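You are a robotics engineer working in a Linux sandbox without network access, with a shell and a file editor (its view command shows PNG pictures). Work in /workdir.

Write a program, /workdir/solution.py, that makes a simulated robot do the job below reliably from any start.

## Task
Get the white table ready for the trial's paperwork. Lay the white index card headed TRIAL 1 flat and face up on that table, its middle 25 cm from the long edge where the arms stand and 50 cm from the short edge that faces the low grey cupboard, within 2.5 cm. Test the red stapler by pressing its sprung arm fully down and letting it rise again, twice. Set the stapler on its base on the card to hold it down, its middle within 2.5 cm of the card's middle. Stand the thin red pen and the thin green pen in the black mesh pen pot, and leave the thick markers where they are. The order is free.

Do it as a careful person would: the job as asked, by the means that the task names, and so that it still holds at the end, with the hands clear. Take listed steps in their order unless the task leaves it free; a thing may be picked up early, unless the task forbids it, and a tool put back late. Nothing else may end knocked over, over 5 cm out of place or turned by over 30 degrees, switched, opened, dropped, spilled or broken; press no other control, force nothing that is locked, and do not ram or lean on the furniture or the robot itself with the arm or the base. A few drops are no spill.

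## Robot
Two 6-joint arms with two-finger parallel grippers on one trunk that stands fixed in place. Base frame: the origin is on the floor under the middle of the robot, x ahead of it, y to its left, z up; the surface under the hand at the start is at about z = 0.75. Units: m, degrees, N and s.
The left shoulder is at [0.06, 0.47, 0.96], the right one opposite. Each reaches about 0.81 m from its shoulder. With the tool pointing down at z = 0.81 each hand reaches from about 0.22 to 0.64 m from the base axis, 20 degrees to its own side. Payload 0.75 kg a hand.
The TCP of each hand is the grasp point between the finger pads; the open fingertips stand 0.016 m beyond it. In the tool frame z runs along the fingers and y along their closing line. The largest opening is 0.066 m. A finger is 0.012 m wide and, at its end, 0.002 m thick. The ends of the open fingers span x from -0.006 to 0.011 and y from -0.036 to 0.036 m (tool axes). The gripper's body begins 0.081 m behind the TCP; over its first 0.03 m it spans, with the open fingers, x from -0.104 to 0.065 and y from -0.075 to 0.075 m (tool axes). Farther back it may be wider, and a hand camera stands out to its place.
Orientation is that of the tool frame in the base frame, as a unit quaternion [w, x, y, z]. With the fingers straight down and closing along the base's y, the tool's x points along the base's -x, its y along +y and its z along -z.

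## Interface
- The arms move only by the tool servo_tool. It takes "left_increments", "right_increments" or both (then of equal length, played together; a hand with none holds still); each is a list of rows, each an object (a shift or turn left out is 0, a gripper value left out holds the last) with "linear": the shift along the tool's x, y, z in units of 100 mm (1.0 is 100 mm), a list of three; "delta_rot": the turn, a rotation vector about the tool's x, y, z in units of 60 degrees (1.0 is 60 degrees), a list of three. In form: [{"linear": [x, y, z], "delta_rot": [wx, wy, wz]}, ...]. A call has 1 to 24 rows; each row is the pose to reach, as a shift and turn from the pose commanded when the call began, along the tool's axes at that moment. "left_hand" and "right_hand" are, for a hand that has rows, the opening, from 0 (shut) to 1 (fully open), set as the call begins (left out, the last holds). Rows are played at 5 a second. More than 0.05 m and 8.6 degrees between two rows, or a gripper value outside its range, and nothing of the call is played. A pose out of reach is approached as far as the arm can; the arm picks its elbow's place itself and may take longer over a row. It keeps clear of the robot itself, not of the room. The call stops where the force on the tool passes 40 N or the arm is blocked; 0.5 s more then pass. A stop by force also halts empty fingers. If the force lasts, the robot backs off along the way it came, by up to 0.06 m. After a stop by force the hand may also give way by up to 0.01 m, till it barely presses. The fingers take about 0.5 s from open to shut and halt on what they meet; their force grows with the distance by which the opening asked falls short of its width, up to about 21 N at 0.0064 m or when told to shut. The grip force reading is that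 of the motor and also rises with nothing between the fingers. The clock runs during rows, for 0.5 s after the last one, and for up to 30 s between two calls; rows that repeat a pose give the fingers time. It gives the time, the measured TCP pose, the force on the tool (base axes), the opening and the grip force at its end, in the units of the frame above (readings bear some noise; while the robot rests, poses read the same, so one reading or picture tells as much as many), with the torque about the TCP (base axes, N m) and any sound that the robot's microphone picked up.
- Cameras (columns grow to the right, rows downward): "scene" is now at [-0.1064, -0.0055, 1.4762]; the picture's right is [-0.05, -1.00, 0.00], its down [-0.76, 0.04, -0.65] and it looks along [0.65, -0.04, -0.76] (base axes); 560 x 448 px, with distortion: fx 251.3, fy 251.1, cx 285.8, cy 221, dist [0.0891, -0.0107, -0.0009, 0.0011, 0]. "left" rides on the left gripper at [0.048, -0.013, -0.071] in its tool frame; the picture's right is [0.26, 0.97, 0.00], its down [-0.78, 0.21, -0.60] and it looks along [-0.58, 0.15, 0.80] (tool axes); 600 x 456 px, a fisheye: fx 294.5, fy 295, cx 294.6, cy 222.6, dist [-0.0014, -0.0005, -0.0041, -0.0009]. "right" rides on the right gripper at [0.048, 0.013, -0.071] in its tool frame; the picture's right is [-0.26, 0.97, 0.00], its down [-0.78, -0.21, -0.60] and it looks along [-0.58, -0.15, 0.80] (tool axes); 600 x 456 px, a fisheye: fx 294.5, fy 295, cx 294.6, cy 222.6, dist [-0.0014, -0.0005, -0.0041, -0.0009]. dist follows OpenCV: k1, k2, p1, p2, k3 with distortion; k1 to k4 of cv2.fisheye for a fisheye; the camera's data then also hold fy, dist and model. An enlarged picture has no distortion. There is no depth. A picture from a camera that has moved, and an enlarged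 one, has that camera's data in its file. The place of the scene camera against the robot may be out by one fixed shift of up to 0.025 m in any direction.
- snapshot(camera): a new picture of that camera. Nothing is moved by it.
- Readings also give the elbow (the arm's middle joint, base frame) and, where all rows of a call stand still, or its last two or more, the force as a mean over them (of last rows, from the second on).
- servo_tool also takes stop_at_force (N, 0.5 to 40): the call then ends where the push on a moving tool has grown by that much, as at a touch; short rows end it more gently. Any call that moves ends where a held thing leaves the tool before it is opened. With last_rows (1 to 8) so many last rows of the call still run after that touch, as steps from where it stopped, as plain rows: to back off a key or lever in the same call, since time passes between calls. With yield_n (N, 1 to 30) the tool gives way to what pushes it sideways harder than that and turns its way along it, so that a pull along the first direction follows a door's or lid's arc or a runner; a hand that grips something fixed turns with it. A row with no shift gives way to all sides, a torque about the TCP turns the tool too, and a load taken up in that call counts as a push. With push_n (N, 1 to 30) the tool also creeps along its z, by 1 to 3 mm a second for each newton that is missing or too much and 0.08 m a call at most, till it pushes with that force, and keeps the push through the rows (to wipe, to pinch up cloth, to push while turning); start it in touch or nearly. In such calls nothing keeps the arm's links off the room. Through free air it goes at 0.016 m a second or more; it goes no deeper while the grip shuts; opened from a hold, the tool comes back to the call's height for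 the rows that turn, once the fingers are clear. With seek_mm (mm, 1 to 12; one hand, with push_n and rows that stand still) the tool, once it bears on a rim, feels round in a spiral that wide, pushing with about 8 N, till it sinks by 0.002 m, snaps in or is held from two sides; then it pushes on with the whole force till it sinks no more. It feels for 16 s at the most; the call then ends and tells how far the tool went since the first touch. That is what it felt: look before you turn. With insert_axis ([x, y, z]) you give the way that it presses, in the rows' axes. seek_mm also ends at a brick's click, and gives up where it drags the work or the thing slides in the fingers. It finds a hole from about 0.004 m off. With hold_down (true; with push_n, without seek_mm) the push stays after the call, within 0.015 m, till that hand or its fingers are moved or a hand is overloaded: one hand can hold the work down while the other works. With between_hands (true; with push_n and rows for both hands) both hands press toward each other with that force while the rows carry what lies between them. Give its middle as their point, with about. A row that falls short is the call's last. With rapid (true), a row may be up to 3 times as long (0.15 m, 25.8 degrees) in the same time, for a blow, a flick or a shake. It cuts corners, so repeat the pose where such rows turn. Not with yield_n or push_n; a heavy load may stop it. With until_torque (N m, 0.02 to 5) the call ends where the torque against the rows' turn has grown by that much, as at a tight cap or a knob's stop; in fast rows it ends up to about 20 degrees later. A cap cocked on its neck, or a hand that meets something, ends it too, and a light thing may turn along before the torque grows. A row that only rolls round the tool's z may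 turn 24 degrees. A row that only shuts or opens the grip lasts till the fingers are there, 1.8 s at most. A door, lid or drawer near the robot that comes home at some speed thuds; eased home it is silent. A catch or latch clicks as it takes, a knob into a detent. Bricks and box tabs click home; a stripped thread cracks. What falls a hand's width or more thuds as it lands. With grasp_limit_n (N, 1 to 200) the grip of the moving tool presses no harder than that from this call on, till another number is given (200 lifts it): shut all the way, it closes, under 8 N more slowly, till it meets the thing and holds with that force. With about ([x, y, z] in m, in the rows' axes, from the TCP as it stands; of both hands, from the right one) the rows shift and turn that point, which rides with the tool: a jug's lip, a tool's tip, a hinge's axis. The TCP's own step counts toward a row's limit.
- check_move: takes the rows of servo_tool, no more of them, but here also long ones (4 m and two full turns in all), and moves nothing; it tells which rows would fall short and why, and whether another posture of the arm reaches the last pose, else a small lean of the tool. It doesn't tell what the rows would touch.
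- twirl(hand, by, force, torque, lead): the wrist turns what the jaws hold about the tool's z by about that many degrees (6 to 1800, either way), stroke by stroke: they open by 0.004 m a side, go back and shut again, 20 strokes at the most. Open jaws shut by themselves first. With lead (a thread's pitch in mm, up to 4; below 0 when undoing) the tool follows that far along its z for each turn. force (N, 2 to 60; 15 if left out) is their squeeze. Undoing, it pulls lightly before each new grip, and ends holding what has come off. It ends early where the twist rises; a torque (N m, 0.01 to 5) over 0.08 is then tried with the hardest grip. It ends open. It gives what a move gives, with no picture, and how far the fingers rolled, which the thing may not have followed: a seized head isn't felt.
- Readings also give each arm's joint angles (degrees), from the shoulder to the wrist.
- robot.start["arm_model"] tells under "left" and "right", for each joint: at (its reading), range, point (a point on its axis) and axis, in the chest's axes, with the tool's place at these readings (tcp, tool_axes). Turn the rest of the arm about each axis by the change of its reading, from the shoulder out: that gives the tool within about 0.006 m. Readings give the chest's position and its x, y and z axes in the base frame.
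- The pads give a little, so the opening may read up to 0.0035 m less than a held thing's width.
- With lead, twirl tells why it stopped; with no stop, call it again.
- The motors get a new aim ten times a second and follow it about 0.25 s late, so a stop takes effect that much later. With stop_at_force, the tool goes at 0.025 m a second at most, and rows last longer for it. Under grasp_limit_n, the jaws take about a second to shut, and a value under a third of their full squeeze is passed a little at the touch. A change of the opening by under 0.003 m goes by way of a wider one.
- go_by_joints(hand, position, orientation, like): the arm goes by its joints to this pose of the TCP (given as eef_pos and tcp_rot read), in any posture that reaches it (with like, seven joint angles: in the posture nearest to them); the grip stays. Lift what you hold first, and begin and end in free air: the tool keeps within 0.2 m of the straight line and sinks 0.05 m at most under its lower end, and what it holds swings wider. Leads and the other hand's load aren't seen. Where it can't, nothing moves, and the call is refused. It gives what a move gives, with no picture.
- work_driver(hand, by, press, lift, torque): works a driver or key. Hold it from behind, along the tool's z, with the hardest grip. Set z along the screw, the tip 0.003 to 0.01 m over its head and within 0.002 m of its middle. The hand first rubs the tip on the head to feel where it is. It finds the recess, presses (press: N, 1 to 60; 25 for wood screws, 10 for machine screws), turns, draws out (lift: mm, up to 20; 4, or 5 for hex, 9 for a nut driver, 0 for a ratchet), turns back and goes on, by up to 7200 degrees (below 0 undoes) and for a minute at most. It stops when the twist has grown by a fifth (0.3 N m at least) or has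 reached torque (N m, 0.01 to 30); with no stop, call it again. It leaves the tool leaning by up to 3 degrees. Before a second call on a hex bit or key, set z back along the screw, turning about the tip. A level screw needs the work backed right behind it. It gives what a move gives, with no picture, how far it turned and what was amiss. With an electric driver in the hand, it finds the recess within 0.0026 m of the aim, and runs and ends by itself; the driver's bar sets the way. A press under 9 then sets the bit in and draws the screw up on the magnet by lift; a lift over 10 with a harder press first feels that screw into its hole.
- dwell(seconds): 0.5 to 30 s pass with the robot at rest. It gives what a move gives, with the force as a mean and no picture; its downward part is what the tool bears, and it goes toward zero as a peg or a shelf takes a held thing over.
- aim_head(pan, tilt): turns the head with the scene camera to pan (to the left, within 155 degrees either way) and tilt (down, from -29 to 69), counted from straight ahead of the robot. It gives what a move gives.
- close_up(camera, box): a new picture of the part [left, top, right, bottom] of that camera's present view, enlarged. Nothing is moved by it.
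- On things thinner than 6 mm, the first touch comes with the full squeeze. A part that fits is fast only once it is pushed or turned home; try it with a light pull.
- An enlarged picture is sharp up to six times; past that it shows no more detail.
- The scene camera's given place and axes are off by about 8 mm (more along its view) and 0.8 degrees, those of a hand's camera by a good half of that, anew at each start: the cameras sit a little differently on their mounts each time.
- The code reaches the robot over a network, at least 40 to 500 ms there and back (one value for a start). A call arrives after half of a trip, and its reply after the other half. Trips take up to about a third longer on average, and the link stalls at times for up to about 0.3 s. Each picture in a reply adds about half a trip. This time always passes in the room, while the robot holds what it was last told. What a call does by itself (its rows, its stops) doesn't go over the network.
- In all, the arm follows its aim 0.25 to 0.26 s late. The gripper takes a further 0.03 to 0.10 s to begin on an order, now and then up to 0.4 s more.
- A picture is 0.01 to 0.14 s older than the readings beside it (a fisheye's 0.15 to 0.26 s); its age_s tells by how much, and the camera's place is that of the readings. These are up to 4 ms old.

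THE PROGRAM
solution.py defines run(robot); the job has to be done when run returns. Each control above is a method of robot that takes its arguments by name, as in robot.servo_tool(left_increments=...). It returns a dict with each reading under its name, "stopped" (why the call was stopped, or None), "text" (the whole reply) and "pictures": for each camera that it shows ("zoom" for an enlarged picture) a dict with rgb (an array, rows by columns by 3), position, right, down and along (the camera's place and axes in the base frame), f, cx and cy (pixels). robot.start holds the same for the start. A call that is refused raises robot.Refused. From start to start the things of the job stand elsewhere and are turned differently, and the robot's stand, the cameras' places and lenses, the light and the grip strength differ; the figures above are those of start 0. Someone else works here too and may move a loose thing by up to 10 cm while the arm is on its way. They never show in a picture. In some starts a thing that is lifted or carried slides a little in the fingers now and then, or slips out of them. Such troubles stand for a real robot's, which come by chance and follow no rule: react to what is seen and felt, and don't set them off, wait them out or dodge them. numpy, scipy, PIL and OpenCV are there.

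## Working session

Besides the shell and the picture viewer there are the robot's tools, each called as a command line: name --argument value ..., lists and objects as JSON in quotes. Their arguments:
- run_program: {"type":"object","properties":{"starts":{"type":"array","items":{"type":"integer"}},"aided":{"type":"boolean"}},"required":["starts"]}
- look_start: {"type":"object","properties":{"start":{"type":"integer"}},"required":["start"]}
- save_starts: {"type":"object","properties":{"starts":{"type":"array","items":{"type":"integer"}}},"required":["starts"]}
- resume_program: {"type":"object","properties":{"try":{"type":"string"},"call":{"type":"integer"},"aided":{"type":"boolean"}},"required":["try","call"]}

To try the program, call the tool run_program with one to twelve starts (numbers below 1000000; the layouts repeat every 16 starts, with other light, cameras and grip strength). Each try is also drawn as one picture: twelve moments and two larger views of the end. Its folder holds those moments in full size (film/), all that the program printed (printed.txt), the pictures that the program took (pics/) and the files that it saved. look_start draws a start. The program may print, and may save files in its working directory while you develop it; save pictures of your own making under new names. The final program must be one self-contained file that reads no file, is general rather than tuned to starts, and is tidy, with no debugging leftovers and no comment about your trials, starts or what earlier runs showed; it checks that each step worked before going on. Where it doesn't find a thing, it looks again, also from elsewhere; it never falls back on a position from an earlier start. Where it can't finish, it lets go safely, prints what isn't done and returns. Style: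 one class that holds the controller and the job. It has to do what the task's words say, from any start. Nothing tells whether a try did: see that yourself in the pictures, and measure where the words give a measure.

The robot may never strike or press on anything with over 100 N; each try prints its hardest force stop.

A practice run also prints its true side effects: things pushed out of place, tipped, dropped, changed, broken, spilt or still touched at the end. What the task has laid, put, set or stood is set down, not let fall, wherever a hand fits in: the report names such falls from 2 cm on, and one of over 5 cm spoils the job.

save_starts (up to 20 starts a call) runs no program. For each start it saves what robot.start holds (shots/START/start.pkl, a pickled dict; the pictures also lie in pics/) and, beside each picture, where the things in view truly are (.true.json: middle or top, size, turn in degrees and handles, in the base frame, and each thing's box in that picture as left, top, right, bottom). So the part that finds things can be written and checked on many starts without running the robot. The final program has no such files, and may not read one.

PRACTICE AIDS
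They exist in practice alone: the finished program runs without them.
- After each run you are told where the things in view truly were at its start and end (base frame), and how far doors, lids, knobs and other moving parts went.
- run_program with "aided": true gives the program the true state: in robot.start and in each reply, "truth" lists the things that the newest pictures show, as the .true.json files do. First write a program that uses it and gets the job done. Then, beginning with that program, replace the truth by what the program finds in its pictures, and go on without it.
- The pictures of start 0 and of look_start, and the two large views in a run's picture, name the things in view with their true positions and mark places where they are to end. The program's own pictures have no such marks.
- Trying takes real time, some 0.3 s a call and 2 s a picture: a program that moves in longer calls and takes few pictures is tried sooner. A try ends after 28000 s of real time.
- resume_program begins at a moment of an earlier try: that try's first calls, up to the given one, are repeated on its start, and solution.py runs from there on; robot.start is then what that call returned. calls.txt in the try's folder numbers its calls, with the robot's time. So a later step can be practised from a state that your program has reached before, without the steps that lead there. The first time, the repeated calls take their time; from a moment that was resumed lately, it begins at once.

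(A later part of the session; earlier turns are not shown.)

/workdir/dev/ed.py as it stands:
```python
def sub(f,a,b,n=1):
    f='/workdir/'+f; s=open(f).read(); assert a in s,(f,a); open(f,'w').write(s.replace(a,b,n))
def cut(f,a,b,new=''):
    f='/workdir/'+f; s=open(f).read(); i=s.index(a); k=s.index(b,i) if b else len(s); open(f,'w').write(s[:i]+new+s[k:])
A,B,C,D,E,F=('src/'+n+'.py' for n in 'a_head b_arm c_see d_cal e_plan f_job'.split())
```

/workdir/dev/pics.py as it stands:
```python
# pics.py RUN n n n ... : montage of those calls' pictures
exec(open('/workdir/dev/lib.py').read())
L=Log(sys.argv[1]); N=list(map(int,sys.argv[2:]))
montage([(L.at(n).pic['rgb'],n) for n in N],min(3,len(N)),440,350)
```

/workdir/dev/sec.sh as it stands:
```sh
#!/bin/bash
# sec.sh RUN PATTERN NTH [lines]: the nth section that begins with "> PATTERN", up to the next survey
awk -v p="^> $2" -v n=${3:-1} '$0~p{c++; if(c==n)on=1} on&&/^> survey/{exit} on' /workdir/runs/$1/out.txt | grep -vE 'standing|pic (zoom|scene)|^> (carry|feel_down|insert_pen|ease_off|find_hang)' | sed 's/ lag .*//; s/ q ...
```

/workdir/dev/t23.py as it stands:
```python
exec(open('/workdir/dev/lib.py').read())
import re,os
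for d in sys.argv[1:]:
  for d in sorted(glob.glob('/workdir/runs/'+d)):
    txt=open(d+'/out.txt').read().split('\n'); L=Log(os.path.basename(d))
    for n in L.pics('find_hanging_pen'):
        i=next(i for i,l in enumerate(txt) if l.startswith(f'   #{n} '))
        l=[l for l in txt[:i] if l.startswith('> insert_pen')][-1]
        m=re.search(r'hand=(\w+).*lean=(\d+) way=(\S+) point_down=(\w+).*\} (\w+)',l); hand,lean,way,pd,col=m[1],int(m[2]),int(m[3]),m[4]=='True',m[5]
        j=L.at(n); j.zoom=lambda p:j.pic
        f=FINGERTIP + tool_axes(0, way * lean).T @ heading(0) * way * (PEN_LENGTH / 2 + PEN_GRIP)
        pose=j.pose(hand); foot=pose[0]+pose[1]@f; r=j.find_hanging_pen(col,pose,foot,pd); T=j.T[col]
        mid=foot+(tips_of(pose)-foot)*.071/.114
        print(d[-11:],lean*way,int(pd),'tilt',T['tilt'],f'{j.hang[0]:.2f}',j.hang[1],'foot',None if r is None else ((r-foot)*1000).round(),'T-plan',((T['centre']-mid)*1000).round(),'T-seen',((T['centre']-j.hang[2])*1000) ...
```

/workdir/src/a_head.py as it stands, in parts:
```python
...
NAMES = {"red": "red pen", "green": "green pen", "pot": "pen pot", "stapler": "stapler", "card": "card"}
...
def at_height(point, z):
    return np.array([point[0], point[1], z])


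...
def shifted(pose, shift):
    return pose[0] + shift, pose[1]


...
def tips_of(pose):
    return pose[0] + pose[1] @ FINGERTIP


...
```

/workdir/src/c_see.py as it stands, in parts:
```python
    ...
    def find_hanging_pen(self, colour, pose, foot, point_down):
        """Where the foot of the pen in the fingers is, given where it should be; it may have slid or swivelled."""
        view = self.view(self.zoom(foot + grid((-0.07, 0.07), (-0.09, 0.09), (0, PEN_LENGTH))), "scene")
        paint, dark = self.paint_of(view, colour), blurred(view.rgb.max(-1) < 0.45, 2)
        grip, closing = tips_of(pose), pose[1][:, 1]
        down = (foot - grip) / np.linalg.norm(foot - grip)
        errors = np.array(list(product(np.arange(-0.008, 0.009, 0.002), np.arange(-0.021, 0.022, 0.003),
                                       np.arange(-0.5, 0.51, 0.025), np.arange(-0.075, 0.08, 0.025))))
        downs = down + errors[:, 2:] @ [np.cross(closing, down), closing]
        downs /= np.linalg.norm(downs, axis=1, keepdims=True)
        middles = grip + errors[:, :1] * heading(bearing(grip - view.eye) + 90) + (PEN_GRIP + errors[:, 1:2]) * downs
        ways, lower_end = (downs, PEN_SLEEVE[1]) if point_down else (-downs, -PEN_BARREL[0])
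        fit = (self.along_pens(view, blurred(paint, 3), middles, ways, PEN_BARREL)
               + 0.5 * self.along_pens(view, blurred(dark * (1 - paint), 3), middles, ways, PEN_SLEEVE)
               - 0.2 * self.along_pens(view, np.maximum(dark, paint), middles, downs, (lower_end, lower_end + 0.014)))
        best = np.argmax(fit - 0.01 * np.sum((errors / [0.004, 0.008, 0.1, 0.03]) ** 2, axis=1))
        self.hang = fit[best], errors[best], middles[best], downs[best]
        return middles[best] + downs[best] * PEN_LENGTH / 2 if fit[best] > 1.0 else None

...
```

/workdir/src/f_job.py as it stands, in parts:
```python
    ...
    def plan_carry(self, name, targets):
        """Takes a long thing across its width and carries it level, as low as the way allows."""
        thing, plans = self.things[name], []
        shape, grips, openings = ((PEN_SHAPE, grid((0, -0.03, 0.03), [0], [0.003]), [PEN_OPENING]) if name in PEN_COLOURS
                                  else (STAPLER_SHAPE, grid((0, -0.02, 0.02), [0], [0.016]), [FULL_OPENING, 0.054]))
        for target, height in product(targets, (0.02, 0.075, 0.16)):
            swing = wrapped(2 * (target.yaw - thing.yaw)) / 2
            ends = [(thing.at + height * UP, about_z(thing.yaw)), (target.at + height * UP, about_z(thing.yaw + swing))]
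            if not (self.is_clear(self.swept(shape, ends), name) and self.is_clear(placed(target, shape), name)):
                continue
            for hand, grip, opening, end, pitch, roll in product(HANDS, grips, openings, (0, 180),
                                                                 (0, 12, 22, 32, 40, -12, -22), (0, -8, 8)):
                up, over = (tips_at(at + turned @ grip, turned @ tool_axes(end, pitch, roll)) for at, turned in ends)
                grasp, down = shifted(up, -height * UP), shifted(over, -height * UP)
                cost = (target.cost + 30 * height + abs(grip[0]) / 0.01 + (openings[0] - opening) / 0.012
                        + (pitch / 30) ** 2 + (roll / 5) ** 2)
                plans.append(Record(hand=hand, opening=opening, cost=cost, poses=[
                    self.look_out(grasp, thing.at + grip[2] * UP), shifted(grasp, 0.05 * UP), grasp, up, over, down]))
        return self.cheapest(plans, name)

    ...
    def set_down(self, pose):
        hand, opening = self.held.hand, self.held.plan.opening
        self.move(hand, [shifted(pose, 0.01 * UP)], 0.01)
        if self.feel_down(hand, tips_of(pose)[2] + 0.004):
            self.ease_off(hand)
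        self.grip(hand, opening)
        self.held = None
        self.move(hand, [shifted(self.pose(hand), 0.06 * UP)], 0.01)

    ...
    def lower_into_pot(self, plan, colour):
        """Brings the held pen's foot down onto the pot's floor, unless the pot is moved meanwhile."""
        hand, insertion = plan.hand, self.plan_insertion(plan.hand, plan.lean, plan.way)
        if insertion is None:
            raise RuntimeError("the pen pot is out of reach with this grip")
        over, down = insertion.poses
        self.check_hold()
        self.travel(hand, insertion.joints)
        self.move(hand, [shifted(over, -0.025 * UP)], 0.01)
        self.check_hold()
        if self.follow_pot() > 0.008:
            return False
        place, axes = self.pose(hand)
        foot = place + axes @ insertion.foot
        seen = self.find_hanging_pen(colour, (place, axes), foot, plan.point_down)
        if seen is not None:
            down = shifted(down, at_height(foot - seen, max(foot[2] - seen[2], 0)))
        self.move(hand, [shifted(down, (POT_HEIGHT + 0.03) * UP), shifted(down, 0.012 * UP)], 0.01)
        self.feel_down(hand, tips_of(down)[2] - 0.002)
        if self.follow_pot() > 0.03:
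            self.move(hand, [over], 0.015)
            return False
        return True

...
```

run_program --starts '[18,23,24,25,26,27,28,29,30,31]' --aided true

```text
start 18: the program ran to its end; ended at 462 s after 312 calls; force stops 0; side effects: none; picture: runs/014_start18/film.png
truly, at the start (base frame, m): trial card middle [0.3, 0.178, 0.751], turned 90.0 degrees; work table top [0.38, 0.31, 0.75], turned 0.0 degrees; stapler arm middle [0.53, -0.043, 0.791], turned to -0.0 degrees (shut 0.0, open 9.0); stapler middle [0.529, -0.043, 0.766], turned 0.0 degrees; pen middle [0.461, 0.202, 0.755], turned 26.0 degrees; pen pot middle [0.42, 0.368, 0.799], turned 148.0 degrees; pen middle [0.302, -0.235, 0.755], turned 56.0 degrees; block middle [0.543, 0.517, 0.802], turned 0.0 degrees
truly, at the end (base frame, m): trial card middle [0.367, 0.01, 0.751], turned 90.0 degrees; work table top [0.38, 0.31, 0.75], turned 0.0 degrees; stapler arm middle [0.368, 0.013, 0.793], turned to -0.0 degrees (shut 0.0, open 9.0); stapler middle [0.367, 0.013, 0.768], turned 0.0 degrees; pen middle [0.422, 0.358, 0.812], turned 43.0 degrees; pen pot middle [0.42, 0.368, 0.799], turned 148.0 degrees; pen middle [0.411, 0.367, 0.812], turned -142.0 degrees; kitchen scale tare button middle [0.444, -0.425, 0.769], slid to -0.0 (shut 0.0, open 0.002); block middle [0.382, 0.69, 0.803], turned 1.0 degrees; block middle [0.543, 0.517, 0.802], turned 0.0 degrees
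truly, parts that move: stapler arm turns from 0 (shut) to 9 (open) degrees: -0 at the start, -0 to 9 on the way, -0 at the end; kitchen scale tare button slides from 0 (shut) to 2 (open) mm: -0 at the start, -0 to -0 on the way, -0 at the end
Looking again: the red pen is not seen where it was
Looking again: the fingers missed the green pen

start 23: the program ran to its end; ended at 401 s after 311 calls; force stops 0; side effects: none; picture: runs/014_start23/film.png
truly, at the start (base frame, m): trial card middle [0.26, 0.218, 0.751], turned 90.0 degrees; work table top [0.48, 0.31, 0.75], turned 0.0 degrees; stapler arm middle [0.433, -0.112, 0.791], turned to -0.0 degrees (shut 0.0, open 9.0); stapler middle [0.432, -0.112, 0.766], turned 0.0 degrees; pen middle [0.4, 0.25, 0.755], turned -46.0 degrees; pen pot middle [0.401, 0.385, 0.799], turned 17.0 degrees; pen middle [0.281, -0.258, 0.755], turned 32.0 degrees; block middle [0.569, 0.485, 0.802], turned 0.0 degrees
truly, at the end (base frame, m): trial card middle [0.469, -0.003, 0.751], turned 92.0 degrees; work table top [0.48, 0.31, 0.75], turned 0.0 degrees; stapler arm middle [0.466, 0.0, 0.793], turned to -0.0 degrees (shut 0.0, open 9.0); stapler middle [0.464, 0.0, 0.768], turned 3.0 degrees; pen middle [0.394, 0.407, 0.822], turned 91.0 degrees; pen pot middle [0.401, 0.385, 0.799], turned 17.0 degrees; pen middle [0.417, 0.367, 0.822], turned -72.0 degrees; block middle [0.408, 0.657, 0.803], turned 1.0 degrees
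truly, parts that move: stapler arm turns from 0 (shut) to 9 (open) degrees: -0 at the start, -0 to 9 on the way, -0 at the end; kitchen scale tare button slides from 0 (shut) to 2 (open) mm: -0 at the start, -0 to -0 on the way, -0 at the end

start 24: the program ran to its end; ended at 393 s after 256 calls; force stops 0; side effects: none; picture: runs/014_start24/film.png
truly, at the start (base frame, m): trial card middle [0.372, 0.067, 0.751], turned 90.0 degrees; work table top [0.38, 0.31, 0.75], turned 0.0 degrees; stapler arm middle [0.52, -0.216, 0.791], turned to -0.0 degrees (shut 0.0, open 9.0); stapler middle [0.519, -0.216, 0.766], turned 0.0 degrees; pen middle [0.549, 0.09, 0.755], turned -84.0 degrees; pen pot middle [0.466, 0.242, 0.799], turned -3.0 degrees; pen middle [0.37, -0.148, 0.755], turned -104.0 degrees; block middle [0.543, 0.391, 0.802], turned 0.0 degrees
truly, at the end (base frame, m): trial card middle [0.372, 0.003, 0.751], turned 90.0 degrees; work table top [0.38, 0.31, 0.75], turned 0.0 degrees; stapler arm middle [0.374, 0.001, 0.793], turned to -0.0 degrees (shut 0.0, open 9.0); stapler middle [0.373, 0.001, 0.768], turned 1.0 degrees; pen middle [0.486, 0.228, 0.822], turned -26.0 degrees; pen pot middle [0.466, 0.242, 0.799], turned -2.0 degrees; pen middle [0.454, 0.223, 0.822], turned 65.0 degrees; block middle [0.382, 0.563, 0.803], turned 1.0 degrees; kitchen scale tare button middle [0.444, -0.425, 0.769], slid to -0.0 (shut 0.0, open 0.002); block middle [0.38, 0.719, 0.804], turned 3.0 degrees
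truly, parts that move: stapler arm turns from 0 (shut) to 9 (open) degrees: -0 at the start, -0 to 9 on the way, -0 at the end; kitchen scale tare button slides from 0 (shut) to 2 (open) mm: -0 at the start, -0 to -0 on the way, -0 at the end
Looking again: the fingers missed the red pen

start 25: the program ran to its end; ended at 414 s after 261 calls; force stops 0; side effects: none; picture: runs/014_start25/film.png
truly, at the start (base frame, m): trial card middle [0.383, 0.019, 0.751], turned 90.0 degrees; work table top [0.48, 0.36, 0.75], turned 0.0 degrees; stapler arm middle [0.544, -0.079, 0.791], turned to -0.0 degrees (shut 0.0, open 9.0); stapler middle [0.543, -0.079, 0.766], turned 0.0 degrees; pen middle [0.433, 0.192, 0.755], turned 21.0 degrees; pen pot middle [0.614, 0.314, 0.799], turned 65.0 degrees; pen middle [0.27, -0.131, 0.755], turned -74.0 degrees
truly, at the end (base frame, m): trial card middle [0.472, 0.049, 0.751], turned 90.0 degrees; work table top [0.48, 0.36, 0.75], turned 0.0 degrees; stapler arm middle [0.467, 0.045, 0.793], turned to -0.0 degrees (shut 0.0, open 9.0); stapler middle [0.465, 0.044, 0.768], turned 20.0 degrees; pen middle [0.616, 0.29, 0.822], turned 104.0 degrees; pen pot middle [0.614, 0.314, 0.799], turned 65.0 degrees; pen middle [0.63, 0.296, 0.822], turned 110.0 degrees
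truly, parts that move: stapler arm turns from 0 (shut) to 9 (open) degrees: -0 at the start, -0 to 9 on the way, -0 at the end; kitchen scale tare button slides from 0 (shut) to 2 (open) mm: -0 at the start, -0 to -0 on the way, -0 at the end

start 26: the program ran to its end; ended at 529 s after 325 calls; force stops 0; side effects: none; picture: runs/014_start26/film.png
truly, at the start (base frame, m): trial card middle [0.215, 0.154, 0.751], turned 90.0 degrees; work table top [0.43, 0.26, 0.75], turned 0.0 degrees; stapler arm middle [0.421, -0.179, 0.791], turned to -0.0 degrees (shut 0.0, open 9.0); stapler middle [0.42, -0.179, 0.766], turned 0.0 degrees; pen middle [0.351, 0.143, 0.755], turned 149.0 degrees; pen pot middle [0.548, 0.244, 0.799], turned 77.0 degrees; pen middle [0.292, -0.289, 0.755], turned 128.0 degrees; block middle [0.559, 0.435, 0.802], turned 0.0 degrees
truly, at the end (base frame, m): trial card middle [0.416, -0.047, 0.751], turned 100.0 degrees; work table top [0.43, 0.26, 0.75], turned 0.0 degrees; stapler arm middle [0.415, -0.042, 0.793], turned to -0.0 degrees (shut 0.0, open 9.0); stapler middle [0.414, -0.042, 0.768], turned 10.0 degrees; pen middle [0.537, 0.24, 0.813], turned -39.0 degrees; pen pot middle [0.547, 0.244, 0.799], turned 77.0 degrees; pen middle [0.55, 0.267, 0.822], turned 68.0 degrees; block middle [0.398, 0.607, 0.803], turned 1.0 degrees; kitchen scale tare button middle [0.494, -0.475, 0.769], slid to -0.0 (shut 0.0, open 0.002)
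truly, parts that move: stapler arm turns from 0 (shut) to 9 (open) degrees: -0 at the start, -0 to 9 on the way, -0 at the end; kitchen scale tare button slides from 0 (shut) to 2 (open) mm: -0 at the start, -0 to -0 on the way, -0 at the end
Looking again: the fingers missed the red pen

start 27: the program ran to its end; ended at 439 s after 325 calls; force stops 0; side effects: none; picture: runs/014_start27/film.png
truly, at the start (base frame, m): trial card middle [0.212, 0.135, 0.751], turned 90.0 degrees; work table top [0.43, 0.31, 0.75], turned 0.0 degrees; stapler arm middle [0.589, -0.173, 0.791], turned to -0.0 degrees (shut 0.0, open 9.0); stapler middle [0.588, -0.173, 0.766], turned 0.0 degrees; pen middle [0.508, 0.167, 0.755], turned 162.0 degrees; pen pot middle [0.579, 0.288, 0.799], turned -70.0 degrees; pen middle [0.275, -0.316, 0.755], turned 170.0 degrees; kitchen scale tare button middle [0.494, -0.425, 0.769], slid to -0.0 (shut 0.0, open 0.002); kitchen scale middle [0.58, -0.37, 0.759], turned -90.0 degrees
truly, at the end (base frame, m): trial card middle [0.418, -0.004, 0.751], turned 93.0 degrees; work table top [0.43, 0.31, 0.75], turned 0.0 degrees; stapler arm middle [0.417, 0.001, 0.793], turned to -0.0 degrees (shut 0.0, open 9.0); stapler middle [0.415, 0.001, 0.768], turned 2.0 degrees; pen middle [0.584, 0.266, 0.821], turned -73.0 degrees; pen pot middle [0.579, 0.288, 0.799], turned -70.0 degrees; pen middle [0.602, 0.286, 0.822], turned 155.0 degrees; block middle [0.432, 0.596, 0.803], turned 1.0 degrees; kitchen scale tare button middle [0.494, -0.425, 0.769], slid to -0.0 (shut 0.0, open 0.002)
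truly, parts that move: stapler arm turns from 0 (shut) to 9 (open) degrees: -0 at the start, -0 to 9 on the way, -0 at the end; kitchen scale tare button slides from 0 (shut) to 2 (open) mm: -0 at the start, -0 to -0 on the way, -0 at the end
Looking again: the fingers missed the green pen

start 28: the program ran to its end; ended at 351 s after 265 calls; force stops 0; side effects: none; picture: runs/014_start28/film.png
truly, at the start (base frame, m): trial card middle [0.248, 0.136, 0.751], turned 90.0 degrees; work table top [0.48, 0.31, 0.75], turned 0.0 degrees; stapler arm middle [0.492, -0.197, 0.791], turned to -0.0 degrees (shut 0.0, open 9.0); stapler middle [0.491, -0.197, 0.766], turned 0.0 degrees; pen middle [0.591, 0.176, 0.755], turned -151.0 degrees; pen pot middle [0.523, 0.454, 0.799], turned -20.0 degrees; pen middle [0.355, -0.197, 0.755], turned 81.0 degrees
truly, at the end (base frame, m): trial card middle [0.469, 0.0, 0.751], turned 93.0 degrees; work table top [0.48, 0.31, 0.75], turned 0.0 degrees; stapler arm middle [0.469, 0.0, 0.793], turned to -0.0 degrees (shut 0.0, open 9.0); stapler middle [0.468, 0.0, 0.768], turned 3.0 degrees; pen middle [0.535, 0.435, 0.822], turned -35.0 degrees; pen pot middle [0.523, 0.454, 0.799], turned -20.0 degrees; pen middle [0.52, 0.448, 0.812], turned -106.0 degrees
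truly, parts that move: stapler arm turns from 0 (shut) to 9 (open) degrees: -0 at the start, -0 to 9 on the way, -0 at the end; kitchen scale tare button slides from 0 (shut) to 2 (open) mm: -0 at the start, -0 to -0 on the way, -0 at the end

start 29: the program ran to its end; ended at 352 s after 266 calls; force stops 0; side effects: none; picture: runs/014_start29/film.png
truly, at the start (base frame, m): trial card middle [0.35, 0.075, 0.751], turned 90.0 degrees; work table top [0.43, 0.26, 0.75], turned 0.0 degrees; stapler arm middle [0.492, -0.156, 0.791], turned to -0.0 degrees (shut 0.0, open 9.0); stapler middle [0.491, -0.156, 0.766], turned 0.0 degrees; pen middle [0.53, -0.047, 0.755], turned -99.0 degrees; pen pot middle [0.601, 0.156, 0.799], turned 56.0 degrees; pen middle [0.33, -0.238, 0.755], turned 41.0 degrees; kitchen scale middle [0.58, -0.42, 0.759], turned -90.0 degrees
truly, at the end (base frame, m): trial card middle [0.419, -0.043, 0.751], turned 91.0 degrees; work table top [0.43, 0.26, 0.75], turned 0.0 degrees; stapler arm middle [0.419, -0.04, 0.793], turned to -0.0 degrees (shut 0.0, open 9.0); stapler middle [0.418, -0.04, 0.768], turned 1.0 degrees; pen middle [0.612, 0.138, 0.821], turned 130.0 degrees; pen pot middle [0.601, 0.156, 0.799], turned 57.0 degrees; pen middle [0.598, 0.153, 0.813], turned 44.0 degrees; block middle [0.432, 0.578, 0.803], turned 1.0 degrees; kitchen scale tare button middle [0.494, -0.475, 0.769], slid to -0.0 (shut 0.0, open 0.002)
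truly, parts that move: stapler arm turns from 0 (shut) to 9 (open) degrees: -0 at the start, -0 to 9 on the way, -0 at the end; kitchen scale tare button slides from 0 (shut) to 2 (open) mm: -0 at the start, -0 to -0 on the way, -0 at the end

start 30: the program ran to its end; ended at 407 s after 274 calls; force stops 0; side effects: none; picture: runs/014_start30/film.png
truly, at the start (base frame, m): trial card middle [0.437, 0.144, 0.751], turned 90.0 degrees; work table top [0.48, 0.31, 0.75], turned 0.0 degrees; stapler arm middle [0.471, -0.15, 0.791], turned to -0.0 degrees (shut 0.0, open 9.0); stapler middle [0.47, -0.15, 0.766], turned 0.0 degrees; pen middle [0.611, 0.202, 0.755], turned -47.0 degrees; pen pot middle [0.567, 0.379, 0.799], turned 124.0 degrees; pen middle [0.292, -0.085, 0.755], turned 132.0 degrees
truly, at the end (base frame, m): trial card middle [0.471, 0.005, 0.751], turned 90.0 degrees; work table top [0.48, 0.31, 0.75], turned 0.0 degrees; stapler arm middle [0.472, 0.009, 0.793], turned to -0.0 degrees (shut 0.0, open 9.0); stapler middle [0.47, 0.009, 0.768], turned 0.0 degrees; pen middle [0.568, 0.356, 0.822], turned 106.0 degrees; pen pot middle [0.567, 0.379, 0.799], turned 124.0 degrees; pen middle [0.561, 0.376, 0.813], turned -141.0 degrees
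truly, parts that move: stapler arm turns from 0 (shut) to 9 (open) degrees: -0 at the start, -0 to 9 on the way, -0 at the end; kitchen scale tare button slides from 0 (shut) to 2 (open) mm: -0 at the start, -0 to -0 on the way, -0 at the end
Looking again: the stapler is not seen where it was

start 31: the program ran to its end; ended at 414 s after 300 calls; force stops 0; side effects: none; picture: runs/014_start31/film.png
truly, at the start (base frame, m): trial card middle [0.275, 0.191, 0.751], turned 90.0 degrees; work table top [0.48, 0.36, 0.75], turned 0.0 degrees; stapler arm middle [0.513, -0.17, 0.791], turned to -0.0 degrees (shut 0.0, open 9.0); stapler middle [0.512, -0.17, 0.766], turned 0.0 degrees; pen middle [0.43, 0.229, 0.755], turned -19.0 degrees; pen pot middle [0.59, 0.357, 0.799], turned 153.0 degrees; pen middle [0.345, -0.094, 0.755], turned -155.0 degrees
truly, at the end (base frame, m): trial card middle [0.468, 0.048, 0.751], turned 91.0 degrees; work table top [0.48, 0.36, 0.75], turned 0.0 degrees; stapler arm middle [0.466, 0.051, 0.793], turned to -0.0 degrees (shut 0.0, open 9.0); stapler middle [0.465, 0.05, 0.768], turned 20.0 degrees; pen middle [0.604, 0.338, 0.823], turned 114.0 degrees; pen pot middle [0.59, 0.357, 0.799], turned 153.0 degrees; pen middle [0.586, 0.358, 0.813], turned -6.0 degrees
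truly, parts that move: stapler arm turns from 0 (shut) to 9 (open) degrees: -0 at the start, -0 to 9 on the way, -0 at the end; kitchen scale tare button slides from 0 (shut) to 2 (open) mm: -0 at the start, -0 to -0 on the way, -0 at the end
```

```bash
cd /workdir && cat > dev/audit.py <<'E'
import re,sys,glob,numpy as np
for f in sorted(sum((glob.glob(f'/workdir/runs/{a}/out.txt') for a in sys.argv[1:]),[]),key=lambda f:int(re.search(r'start(\d+)',f)[1])):
    L=open(f).read().split('\n'); out=[]; peak=0; pos={}; last=''; w=0.066; sec=''; moves={}
    for l in L:
        m=re.match(r'   #(\d+) (\d+)s (\w+) (\w) tips \[(.*?)\].* w (\S+)',l)
        if m: last=m; w=float(m[6])
        m=re.match(r'> (pot_pen \w+|test_stapler|slide_card|weigh_card_down|clear_way)',l)
        if m: sec=m[1].split()[-1].split('_')[0]; out.append('|'+sec)
        m=re.match(r' +~ arm (\S+)',l)
        if m:
            a=float(m[1]); peak=max(peak,a)
            if a<1 and peak>1: out.append(f'P{peak:.1f}'); peak=0
        m=re.match(r' +~ (\w+) \[(.*?)\]',l)
        if m:
            p=np.array(eval(m[2])); n=m[1]
            if n in pos and last and np.linalg.norm(p-pos[n])>.012 and abs(p[2]-pos[n][2])<.004 and p[2]<.8:
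                held=(n in('red','green') and .004<w<.016) or (n=='stapler' and .02<w<.045 and sec in('weigh','clear')) or (n=='card' and last[3]=='nudge')
                if not held: out.append(f'{n[0]}>{np.linalg.norm(p-pos[n])*1000:.0f}@{last[3]}{float(last[5].split()[2]):.0f}')
            pos[n]=p
        if l.startswith('!') and not out[-1].startswith('!'): out.append('!'+l.split()[-3 if 'missed' in l else -1])
    print(f.split('/')[-2][9:],*out)
E
python3 dev/audit.py '012_*' '013_*' '014_*' | sed 's/!the/!miss/g'
```

```text
4 |red |green |green |test P8.8 P9.0 |slide |slide |weigh
5 |red |green |test P9.0 P9.0 |slide |weigh
8 |red |green |test P8.7 P9.0 |slide |weigh
9 |red |green |green !one |green |test P9.0 P9.0 |slide |weigh
11 |red |green |green g>92@move791 !miss |green |test P8.7 P9.0 |slide |slide |weigh
12 |red r>62@move792 !miss |red |green |test P8.8 P9.0 |slide |slide |weigh P1.2
13 |red |red |green |green |test P9.0 P9.0 |slide |weigh P1.3
14 |red |green g>89@move805 !miss |green |test P9.0 P8.8 |slide |weigh !was |weigh
15 |red |green |green |green !was |green !pot |green !pot |green !pot |test P9.0 P9.0 |slide |weigh
16 |red |green g>61@move792 !miss |green |test P9.0 P9.0 |slide |slide |weigh
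17 |red |green |test P9.0 P9.0 |slide |slide |weigh !was |weighTraceback (most recent call last):
  File "/workdir/dev/audit.py", line 20, in <module>
    if l.startswith('!') and not out[-1].startswith('!'): out.append('!'+l.split()[-3 if 'missed' in l else -1])
                                 ~~~^^^^
IndexError: list index out of range
```

```bash
cd /workdir && sed -i "s/out=\[\]; peak=0/out=['']; peak=0/" dev/audit.py && rm -rf runs/013_start18 runs/013_start23; python3 dev/audit.py '013_*' '014_*' | sed 's/!the/!miss/g'
```

```text
16  |red |green g>61@move792 !miss |green |test P9.0 P9.0 |slide |slide |weigh
17  |red |green |test P9.0 P9.0 |slide |slide |weigh !was |weigh
18  |red !was |red |green |green g>47@move793 g>34@move765 !miss |green |test P8.8 P9.0 |slide |weigh
19  |red r>69@move792 !miss |red |green |green |test P9.0 P9.0 |slide |weigh P1.3 P2.3
20  |red |green g>79@move806 !miss |green |test P9.0 P9.0 |slide |slide |weigh c>23@move785 P4.8 |slide |clear |slide |weigh
21  |red r>64@move794 r>35@move765 !miss |red |green |green !seen |green !seen |test P9.0 P9.0 |slide |weigh
22  |red |green |test P9.0 P9.0 |slide |weigh
23  |red |green |green |test P9.0 P9.0 |slide |slide |weigh
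24  |red r>86@move795 !miss |red |green |test P8.9 P9.0 |slide |weigh
25  |red |green |green |test P9.0 P9.0 |slide |weigh
26  |red r>54@move792 r>39@move767 !miss |red |green |green |test P9.0 P9.0 |slide |slide |weigh
27  |red |green g>75@move804 !miss |green |green |test P9.0 P8.7 |slide |slide |weigh P2.2
28  |red |green g>26@move793 g>45@move766 |test P9.0 P9.0 |slide |slide |weigh
29  |red |green |green |test P9.0 P9.0 |slide |weigh
30  |red |green |green |test P8.7 P8.9 |slide |weigh !was |weigh
31  |red |green |green |test P8.8 P9.0 |slide |slide |weigh
```

```bash
cd /workdir && dev/sec.sh 014_start28 'pot_pen green' 1 80 | grep -vE 'move err|nudge' | cut -c1-150; dev/sec.sh 013_start20 'weigh' 1 60 | grep -v 'move err' | cut -c1-130
```

```text
> pot_pen green
> plan_relay green ..
< plan_relay {hand=right opening=0.036 cost=0.821 joints=[ 41.607 8.428 98.694 0. 72.878 -39.525]} 0.2s
> approach {hand=left opening=0.036 lean=42 way=1 point_down=False cost=4.314 joints=[ 59.242 41.187 56.112 25.118 46.964 -38.995]} green
 #120 152s swing l [ 344.4 -131.5 933. ] F [-11.8, 21.7, -0.4] w 0.0361 q [ 59 42 57 25 48 -39] 
 #121 154s move l [ 350.9 -143.9 823. ] F [-11.1, 19.3, 5.7] w 0.066
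 find green confirm eye 1.47 {at=[ 0.353 -0.196 0.75 ] yaw=81.786 score=0.766} ERR [-1.6 1. ] 1
 #123 156s move l [ 362.4 -153.2 793. ] F [-15.0, 21.2, 5.2] w 0.036
 ~ green [0.362, -0.172, 0.755] 81.0 tilt 0 [0.75, 0.76]
 #124 157s move l [ 362.6 -153. 766.2] F [-12.8, 19.5, 7.1] w 0.036
 ~ green [0.373, -0.128, 0.755] 81.0 tilt 0 [0.75, 0.76]
< feel_down True 0.0s
 #134 167s ease_off l [ 365.7 -156.8 752.5] F [-2.8, 2.3, -1.2] w 0.036
 #135 169s grip l [ 365.6 -157.3 753.5] F [0.3, -1.5, -0.3] w 0.0088
 ~ green [0.364, -0.129, 0.756] 92.0 tilt 39 [0.748, 0.764]
 #136 172s move l [ 348.4 -133.6 949. ] F [6.3, -9.5, -5.7] w 0.0088
 ~ green [0.347, -0.105, 0.952] 92.0 tilt 38 [0.943, 0.96]
> lower_into_pot {hand=left opening=0.036 lean=42 way=1 point_down=False cost=4.314 joints=[ 59.242 41.187 56.112 25.118 46.964 -38.995]} green
 #137 174s swing l [ 502. 144. 1004.] F [16.0, -15.5, 3.6] w 0.0088 q [ 41 21 73 -12 62 -62] 
 ~ green [0.501, 0.165, 1.023] 95.0 tilt 75 [0.974, 1.072]
 #138 175s swing l [ 522.7 448.1 1017.4] F [17.7, -7.6, -1.1] w 0.0088 q [ 23 14 91 -49 76 -85] 
 ~ green [0.527, 0.445, 1.046] -31.0 tilt 89 [0.974, 1.117]
 #139 177s move l [ 517.3 454.6 1012.4] F [16.1, -7.6, 0.4] w 0.0088
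 ~ green [0.52, 0.452, 1.041] -92.0 tilt 90 [0.97, 1.112]
> follow_pot
 find pot follow_pot eye 1.47 {at=[0.519 0.454 0.75 ] yaw=0.000 score=0.83115315} ERR [-4.4 -0.1] 20
< follow_pot 0.000 0.1s
 hang None fit 0.63 [ 0. -0.003 0.05 0. ] TRUE-plan [ 2.8 -2.3 71.6] TRUE-seen [ 1.8 -4.1 68.6] [0.97, 1.112]
 #142 181s move l [517.2 455.3 880.6] F [0.7, -0.4, 5.2] w 0.0088
 ~ green [0.52, 0.451, 0.908] -45.0 tilt 90 [0.837, 0.979]
 ~ green [0.52, 0.451, 0.903] -35.0 tilt 90 [0.832, 0.974]
 ~ green [0.52, 0.451, 0.901] -33.0 tilt 90 [0.83, 0.972]
 ~ green [0.521, 0.451, 0.899] -35.0 tilt 90 [0.828, 0.97]
 ~ green [0.521, 0.451, 0.895] -39.0 tilt 90 [0.824, 0.966]
 ~ green [0.521, 0.451, 0.893] -44.0 tilt 90 [0.822, 0.964]
< feel_down False 0.0s
> follow_pot
 find pot follow_pot eye 1.47 None 
< follow_pot 0.000 0.1s
< lower_into_pot True 0.7s
 #150 189s grip l [518.4 455.2 865.5] F [-0.9, -0.7, 4.7] w 0.0358
 ~ red [0.535, 0.435, 0.822] -35.0 tilt 75 [0.752, 0.891]
 ~ green [0.52, 0.448, 0.812] -106.0 tilt 119 [0.75, 0.875]
 #151 192s move l [508. 433.9 990.8] F [0.9, 0.8, -9.2] w 0.0358
> weigh_card_down
> approach {hand=right opening=0.066 cost=1.946 joints=[ 49.883 27.763 72.324 -18.339 66.586 55.787]} stapler
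 #256 360s swing r [ 436.3 -104.1 934.9] F [-12.3, -14.6, -1.3] w 0.04 q [ 50 28 73 -18 67 55] 
 #257 361s move r [448.4 -99.5 835.2] F [2.4, 4.2, 5.3] w 0.066
 find stapler confirm eye 1.46 None 
 #259 pic right
 find stapler confirm eye 0.9 {at=[ 0.505 -0.106 0.75 ] yaw=-3.447 score=0.870} ERR [ -0.5 -12.3] -3
 #260 364s move r [507.9 -98.8 811.4] F [-17.0, -16.5, 1.6] w 0.066
 #261 366s move r [511.3 -97.3 771. ] F [3.2, 3.0, 5.4] w 0.066
 #262 367s grip r [511.3 -97.3 770.5] F [3.8, 3.1, 6.4] w 0.0317
 #263 370s move r [509.4 -98.4 782.9] F [-2.4, -2.8, -10.7] w 0.0336
 ~ stapler [0.505, -0.095, 0.771] 0.0 tilt 1 [0.754, 0.788]
 #264 373s move r [416.1 2.4 784.8] F [-14.1, -24.4, -0.1] w 0.0336
 ~ card [0.404, 0.026, 0.751] 90.0 tilt 0 [0.75, 0.752]
 ~ stapler [0.411, 0.006, 0.772] 0.0 tilt 1 [0.755, 0.789]
> set_down ..
 #265 374s move r [418.3 5.2 781.7] F [-12.6, -21.2, 3.1] w 0.0336
 ~ stapler [0.414, 0.009, 0.769] 0.0 tilt 1 [0.752, 0.786]
 #266 375s nudge r [418.9 5.7 780.3] F [-13.7, -21.1, 4.4] w 0.0336
 ~ arm 0.9
 #267 376s nudge r [419.8 7.2 779.6] F [-7.0, -11.7, 7.3] w 0.0336
 ~ card [0.406, 0.029, 0.751] 90.0 tilt 0 [0.75, 0.752]
 ~ stapler [0.415, 0.011, 0.768] 0.0 tilt 0 [0.752, 0.784]
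 #268 377s nudge r [420.3 7.7 779.5] F [-6.5, -11.0, 7.4] w 0.0336
 ~ arm 1.5
 #269 378s nudge r [421.2 8.8 779.4] F [-2.0, -4.1, 8.7] w 0.0336
 #270 379s nudge r [421.8 9. 778.4] F [-10.9, -18.7, 8.9] w 0.0336
 ~ card [0.407, 0.03, 0.752] 90.0 tilt 1 [0.75, 0.754]
 ~ arm 3.4
 ~ stapler [0.417, 0.012, 0.769] 0.0 tilt 2 [0.751, 0.787]
 #271 380s nudge r [422.4 9.2 777.3] F [-13.2, -20.8, 11.7] w 0.0336
 ~ card [0.407, 0.03, 0.752] 90.0 tilt 3 [0.75, 0.755]
 ~ arm 4.8
 #272 381s nudge r [422.9 9.6 777.1] F [-13.6, -20.2, 13.7] w 0.0336
< feel_down True 0.0s
 #273 382s ease_off r [422.1 9.8 778.2] F [1.8, 5.1, -2.3] w 0.0336
 ~ card [0.408, 0.031, 0.751] 90.0 tilt 1 [0.75, 0.753]
 ~ arm 3.0
 #274 384s grip r [421.9 8.6 776.9] F [10.2, 17.7, -2.8] w 0.066
 ~ arm -0.0
 ~ stapler [0.417, 0.013, 0.768] 0.0 tilt 0 [0.752, 0.784]
 #275 386s move r [422.2 7.6 840.9] F [-1.0, -2.1, -8.5] w 0.066
```

```bash
cd /workdir && cat > dev/t26.py <<'E'
import re,sys,glob,numpy as np
for f in sorted(sum((glob.glob(f'/workdir/runs/{a}/out.txt') for a in sys.argv[1:]),[]),key=lambda f:int(re.search(r'start(\d+)',f)[1])):
    T=open(f).read()
    for sec in T.split('> weigh_card_down')[1:]:
        sec=sec.split('> survey')[0]
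        if '> set_down' not in sec: continue
        a,b=sec.split('> set_down'); z=[(m[1],float(m[2].split()[2])) for m in re.finditer(r's (\w+) \w tips \[(.*?)\]',a)]
        g=[v for k,v in z if k=='grip'][0]; s=re.findall(r'~ stapler \[(.*?)\] \S+ tilt (\d+) \[(.*?),',a)[-1]
        z2=[(m[1],float(m[2].split()[2])) for m in re.finditer(r's (\w+) \w tips \[(.*?)\]',b)]
        print(f.split('/')[-2][9:],f'grip {g:.0f} up {z[-1][1]-g:.0f} true {eval(s[0])[2]*1000-766:.0f} tilt {s[1]} low {float(s[2])*1000-750:.0f} rel {[v for k,v in z2 if k=="grip"][0]-g:.0f}',end=' | ')
E
python3 dev/t26.py '012_*' '013_*' '014_*'
```

```text
4 grip 764 up 14 true 15 tilt 4 low 11 rel 3 | 5 grip 766 up 17 true 17 tilt 1 low 16 rel 5 | 8 grip 764 up 12 true 11 tilt 3 low 9 rel 3 | 9 grip 768 up 16 true 18 tilt 6 low 10 rel 3 | 11 grip 767 up 16 true 16 tilt 1 low 15 rel 2 | 12 grip 763 up 14 true 14 tilt 4 low 10 rel 4 | 13 grip 764 up 16 true 15 tilt 2 low 14 rel 3 | 14 grip 763 up 15 true 15 tilt 3 low 14 rel 4 | 15 grip 762 up 16 true 15 tilt 1 low 15 rel 4 | 16 grip 765 up 17 true 17 tilt 3 low 16 rel 3 | 17 grip 767 up 14 true 12 tilt 1 low 12 rel 4 | 18 grip 762 up 22 true 22 tilt 1 low 22 rel 3 | 19 grip 764 up 15 true 14 tilt 4 low 10 rel 2 | 20 grip 770 up 14 true 6 tilt 1 low 5 rel 6 | 20 grip 764 up 17 true 17 tilt 2 low 15 rel 2 | 21 grip 768 up 15 true 15 tilt 1 low 15 rel 5 | 22 grip 762 up 16 true 18 tilt 4 low 15 rel 3 | 23 grip 766 up 13 true 13 tilt 0 low 13 rel 3 | 24 grip 760 up 22 true 20 tilt 1 low 18 rel 7 | 25 grip 768 up 18 true 19 tilt 3 low 18 rel 2 | 26 grip 766 up 14 true 14 tilt 2 low 13 rel 2 | 27 grip 764 up 15 true 15 tilt 3 low 13 rel 2 | 28 grip 763 up 15 true 15 tilt 2 low 14 rel 3 | 29 grip 762 up 16 true 17 tilt 4 low 15 rel 4 | 30 grip 765 up 14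 true 13 tilt 3 low 12 rel 3 | 31 grip 766 up 13 true 12 tilt 1 low 12 rel 4 | 
```

```bash
cd /workdir && cat > /tmp/e5.py <<'E'
exec(open('/workdir/dev/ed.py').read())
sub(C,'''        errors = np.array(list(product(np.arange(-0.008, 0.009, 0.002), np.arange(-0.021, 0.022, 0.003),
                                       np.arange(-0.5, 0.51, 0.025), np.arange(-0.075, 0.08, 0.025))))
''','''        errors = np.array(list(product(np.arange(-0.008, 0.009, 0.002), np.arange(-0.105, 0.025, 0.003),
                                       np.arange(-0.5, 0.51, 0.025), np.arange(-0.05, 0.06, 0.025))))
''')
sub(C,'''        best = np.argmax(fit - 0.01 * np.sum((errors / [0.004, 0.008, 0.1, 0.03]) ** 2, axis=1))''',
'''        best = np.argmax(fit - np.minimum(0.01 * (errors / [0.004, 0.008, 0.1, 0.03]) ** 2, 0.15).sum(1))''')
sub(F,'''        if seen is not None:
            down = shifted(down, at_height(foot - seen, max(foot[2] - seen[2], 0)))
''','''        if seen is not None:
            if seen[2] > foot[2] + 0.015:
                raise RuntimeError(f"the {NAMES[colour]} is held too far down to reach the pot's floor")
            down = shifted(down, at_height(foot - seen, max(foot[2] - seen[2], 0)))
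''')
sub(F,'(0.02, 0.075, 0.16)','(0.03, 0.08, 0.16)')
sub(F,'tips_of(pose)[2] + 0.004','tips_of(pose)[2] + 0.005')
E
python3 /tmp/e5.py; python3 dev/t23.py '014_*' '013_*' | sed 's/  */ /g' | awk '{print}' | cut -c1-150; python3 dev/pics.py 014_start28 141 
```

```text
014_start18 15 1 tilt 89 1.35 [ 0.002 0. -0.05 0. ] foot [-1. 7. 0.] T-plan [2. 3. 5.] T-seen [ 3. -0. 5.]
014_start18 42 0 tilt 90 1.37 [ 0.002 0.003 0. -0.025] foot [ 2. 1. -3.] T-plan [ 1. 1. -1.] T-seen [ 2. -0. 2.]
014_start23 -15 0 tilt 90 1.38 [ 0.004 0. -0.025 0. ] foot [-1. 1. 0.] T-plan [1. 2. 0.] T-seen [3. 0. 0.]
014_start23 42 0 tilt 90 1.33 [ 0. 0.003 -0.025 0. ] foot [-0. -3. -3.] T-plan [ 3. -2. -2.] T-seen [ 3. -1. 1.]
014_start24 0 0 tilt 89 1.30 [0.002 0.006 0. 0. ] foot [-1. 2. -6.] T-plan [-2. -1. -7.] T-seen [-2. -3. -1.]
014_start24 42 1 tilt 89 1.35 [ 0. 0.003 -0.025 0. ] foot [ 0. 3. -3.] T-plan [-0. 1. 2.] T-seen [-0. -0. 5.]
014_start25 30 1 tilt 88 1.33 [ 0.002 0. -0.05 -0.025] foot [0. 8. 0.] T-plan [1. 5. 4.] T-seen [1. 1. 4.]
014_start25 15 1 tilt 89 1.23 [ 0.002 0.006 -0.025 -0.025] foot [-1. 6. -6.] T-plan [-2. 5. -2.] T-seen [-1. 1. 4.]
014_start26 0 1 tilt 91 1.10 [0.002 0.003 0.025 0. ] foot [-3. 3. -3.] T-plan [-5. 4. 3.] T-seen [-3. 1. 6.]
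014_start26 -30 0 tilt 88 1.33 [0.002 0.006 0. 0.025] foot [ 2. 2. -6.] T-plan [-1. 3. -4.] T-seen [-1. 1. 2.]
014_start27 30 0 tilt 88 1.32 [0.004 0.003 0. 0. ] foot [-2. 4. -3.] T-plan [-2. 2. -5.] T-seen [-0. -2. -2.]
014_start27 0 1 tilt 82 1.19 [0.002 0.006 0. 0.025] foot [-0. 5. -6.] T-plan [-4. 1. 0.] T-seen [-3. -2. 6.]
014_start28 42 0 tilt 90 1.30 [ 0.002 0. -0.025 -0.025] foot [2. 4. 0.] T-plan [2. 2. 2.] T-seen [ 2. -0. 2.]
014_start28 42 0 tilt 90 0.63 [ 0. -0.003 0.05 0. ] foot None T-plan [ 3. -2. 72.] T-seen [ 2. -4. 69.]
014_start29 30 1 tilt 89 1.33 [ 0. 0.006 -0.05 0. ] foot [-2. 6. -6.] T-plan [ 4. 2. -3.] T-seen [ 5. -0. 3.]
014_start29 15 1 tilt 90 1.22 [ 0.004 0. -0.025 0. ] foot [-2. 7. 0.] T-plan [3. 5. 5.] T-seen [ 4. -0. 5.]
014_start30 15 1 tilt 90 1.33 [ 0. 0. -0.025 0. ] foot [-1. 2. 0.] T-plan [ 0. -1. 4.] T-seen [ 1. -2. 4.]
014_start30 15 0 tilt 89 1.30 [ 0.004 0.003 0. -0.025] foot [ 1. 5. -3.] T-plan [-2. 0. -1.] T-seen [-1. -4. 2.]
014_start31 15 1 tilt 90 1.20 [ 0.004 0.003 -0.05 0. ] foot [-5. 9. -3.] T-plan [-3. 9. -3.] T-seen [ 0. 4. -0.]
014_start31 42 1 tilt 90 1.33 [ 0. 0.006 -0.025 0. ] foot [-1. 3. -6.] T-plan [ 0. 4. -5.] T-seen [0. 3. 1.]
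013_start16 42 1 tilt 90 1.34 [ 0. 0.006 -0.05 0. ] foot [ 1. 6. -6.] T-plan [-2. 4. -2.] T-seen [-3. 1. 4.]
013_start16 0 0 tilt 90 1.36 [ 0.002 0. -0.05 0. ] foot [ 3. -2. 0.] T-plan [-5. 3. 2.] T-seen [-5. 3. 2.]
013_start17 30 0 tilt 90 1.35 [0.004 0.006 0.05 0. ] foot [-0. -2. -6.] T-plan [-3. 6. -8.] T-seen [-2. 5. -2.]
013_start17 42 0 tilt 90 1.31 [ 0.002 0.006 0.025 -0.025] foot [ 3. 1. -6.] T-plan [-4. 6. -8.] T-seen [-4. 4. -2.]
013_start19 0 1 tilt 90 1.14 [0.002 0. 0.025 0.025] foot [-0. 6. 0.] T-plan [-7. 7. 5.] T-seen [-7. 3. 5.]
013_start19 30 1 tilt 89 1.29 [ 0.002 0.006 -0.025 -0.025] foot [ 2. 6. -6.] T-plan [-4. 7. -2.] T-seen [-4. 3. 4.]
013_start20 15 0 tilt 89 1.35 [0.004 0. 0. 0. ] foot [-1. 4. -0.] T-plan [-1. 10. -1.] T-seen [ 0. 6. -1.]
013_start20 42 0 tilt 90 1.34 [ 0.002 0.006 0.025 -0.025] foot [ 3. -0. -6.] T-plan [-1. 7. -6.] T-seen [-2. 6. 0.]
013_start21 15 0 tilt 90 0.50 [-0.002 0.006 -0.025 0.025] foot None T-plan [-3. -2. -2.] T-seen [-3. 2. 4.]
013_start21 42 0 tilt 81 0.89 [-0.002 -0.003 -0.05 0. ] foot None T-plan [-0. -1. 1.] T-seen [ 0. 2. -3.]
013_start22 42 0 tilt 93 1.36 [0. 0.006 0.05 0. ] foot [ 3. 5. -6.] T-plan [ 3. -1. -1.] T-seen [ 2. -3. 5.]
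013_start22 42 0 tilt 90 1.29 [0.004 0. 0.025 0.025] foot [-2. -1. 0.] T-plan [ 0. -0. 0.] T-seen [ 2. -2. 0.]
```

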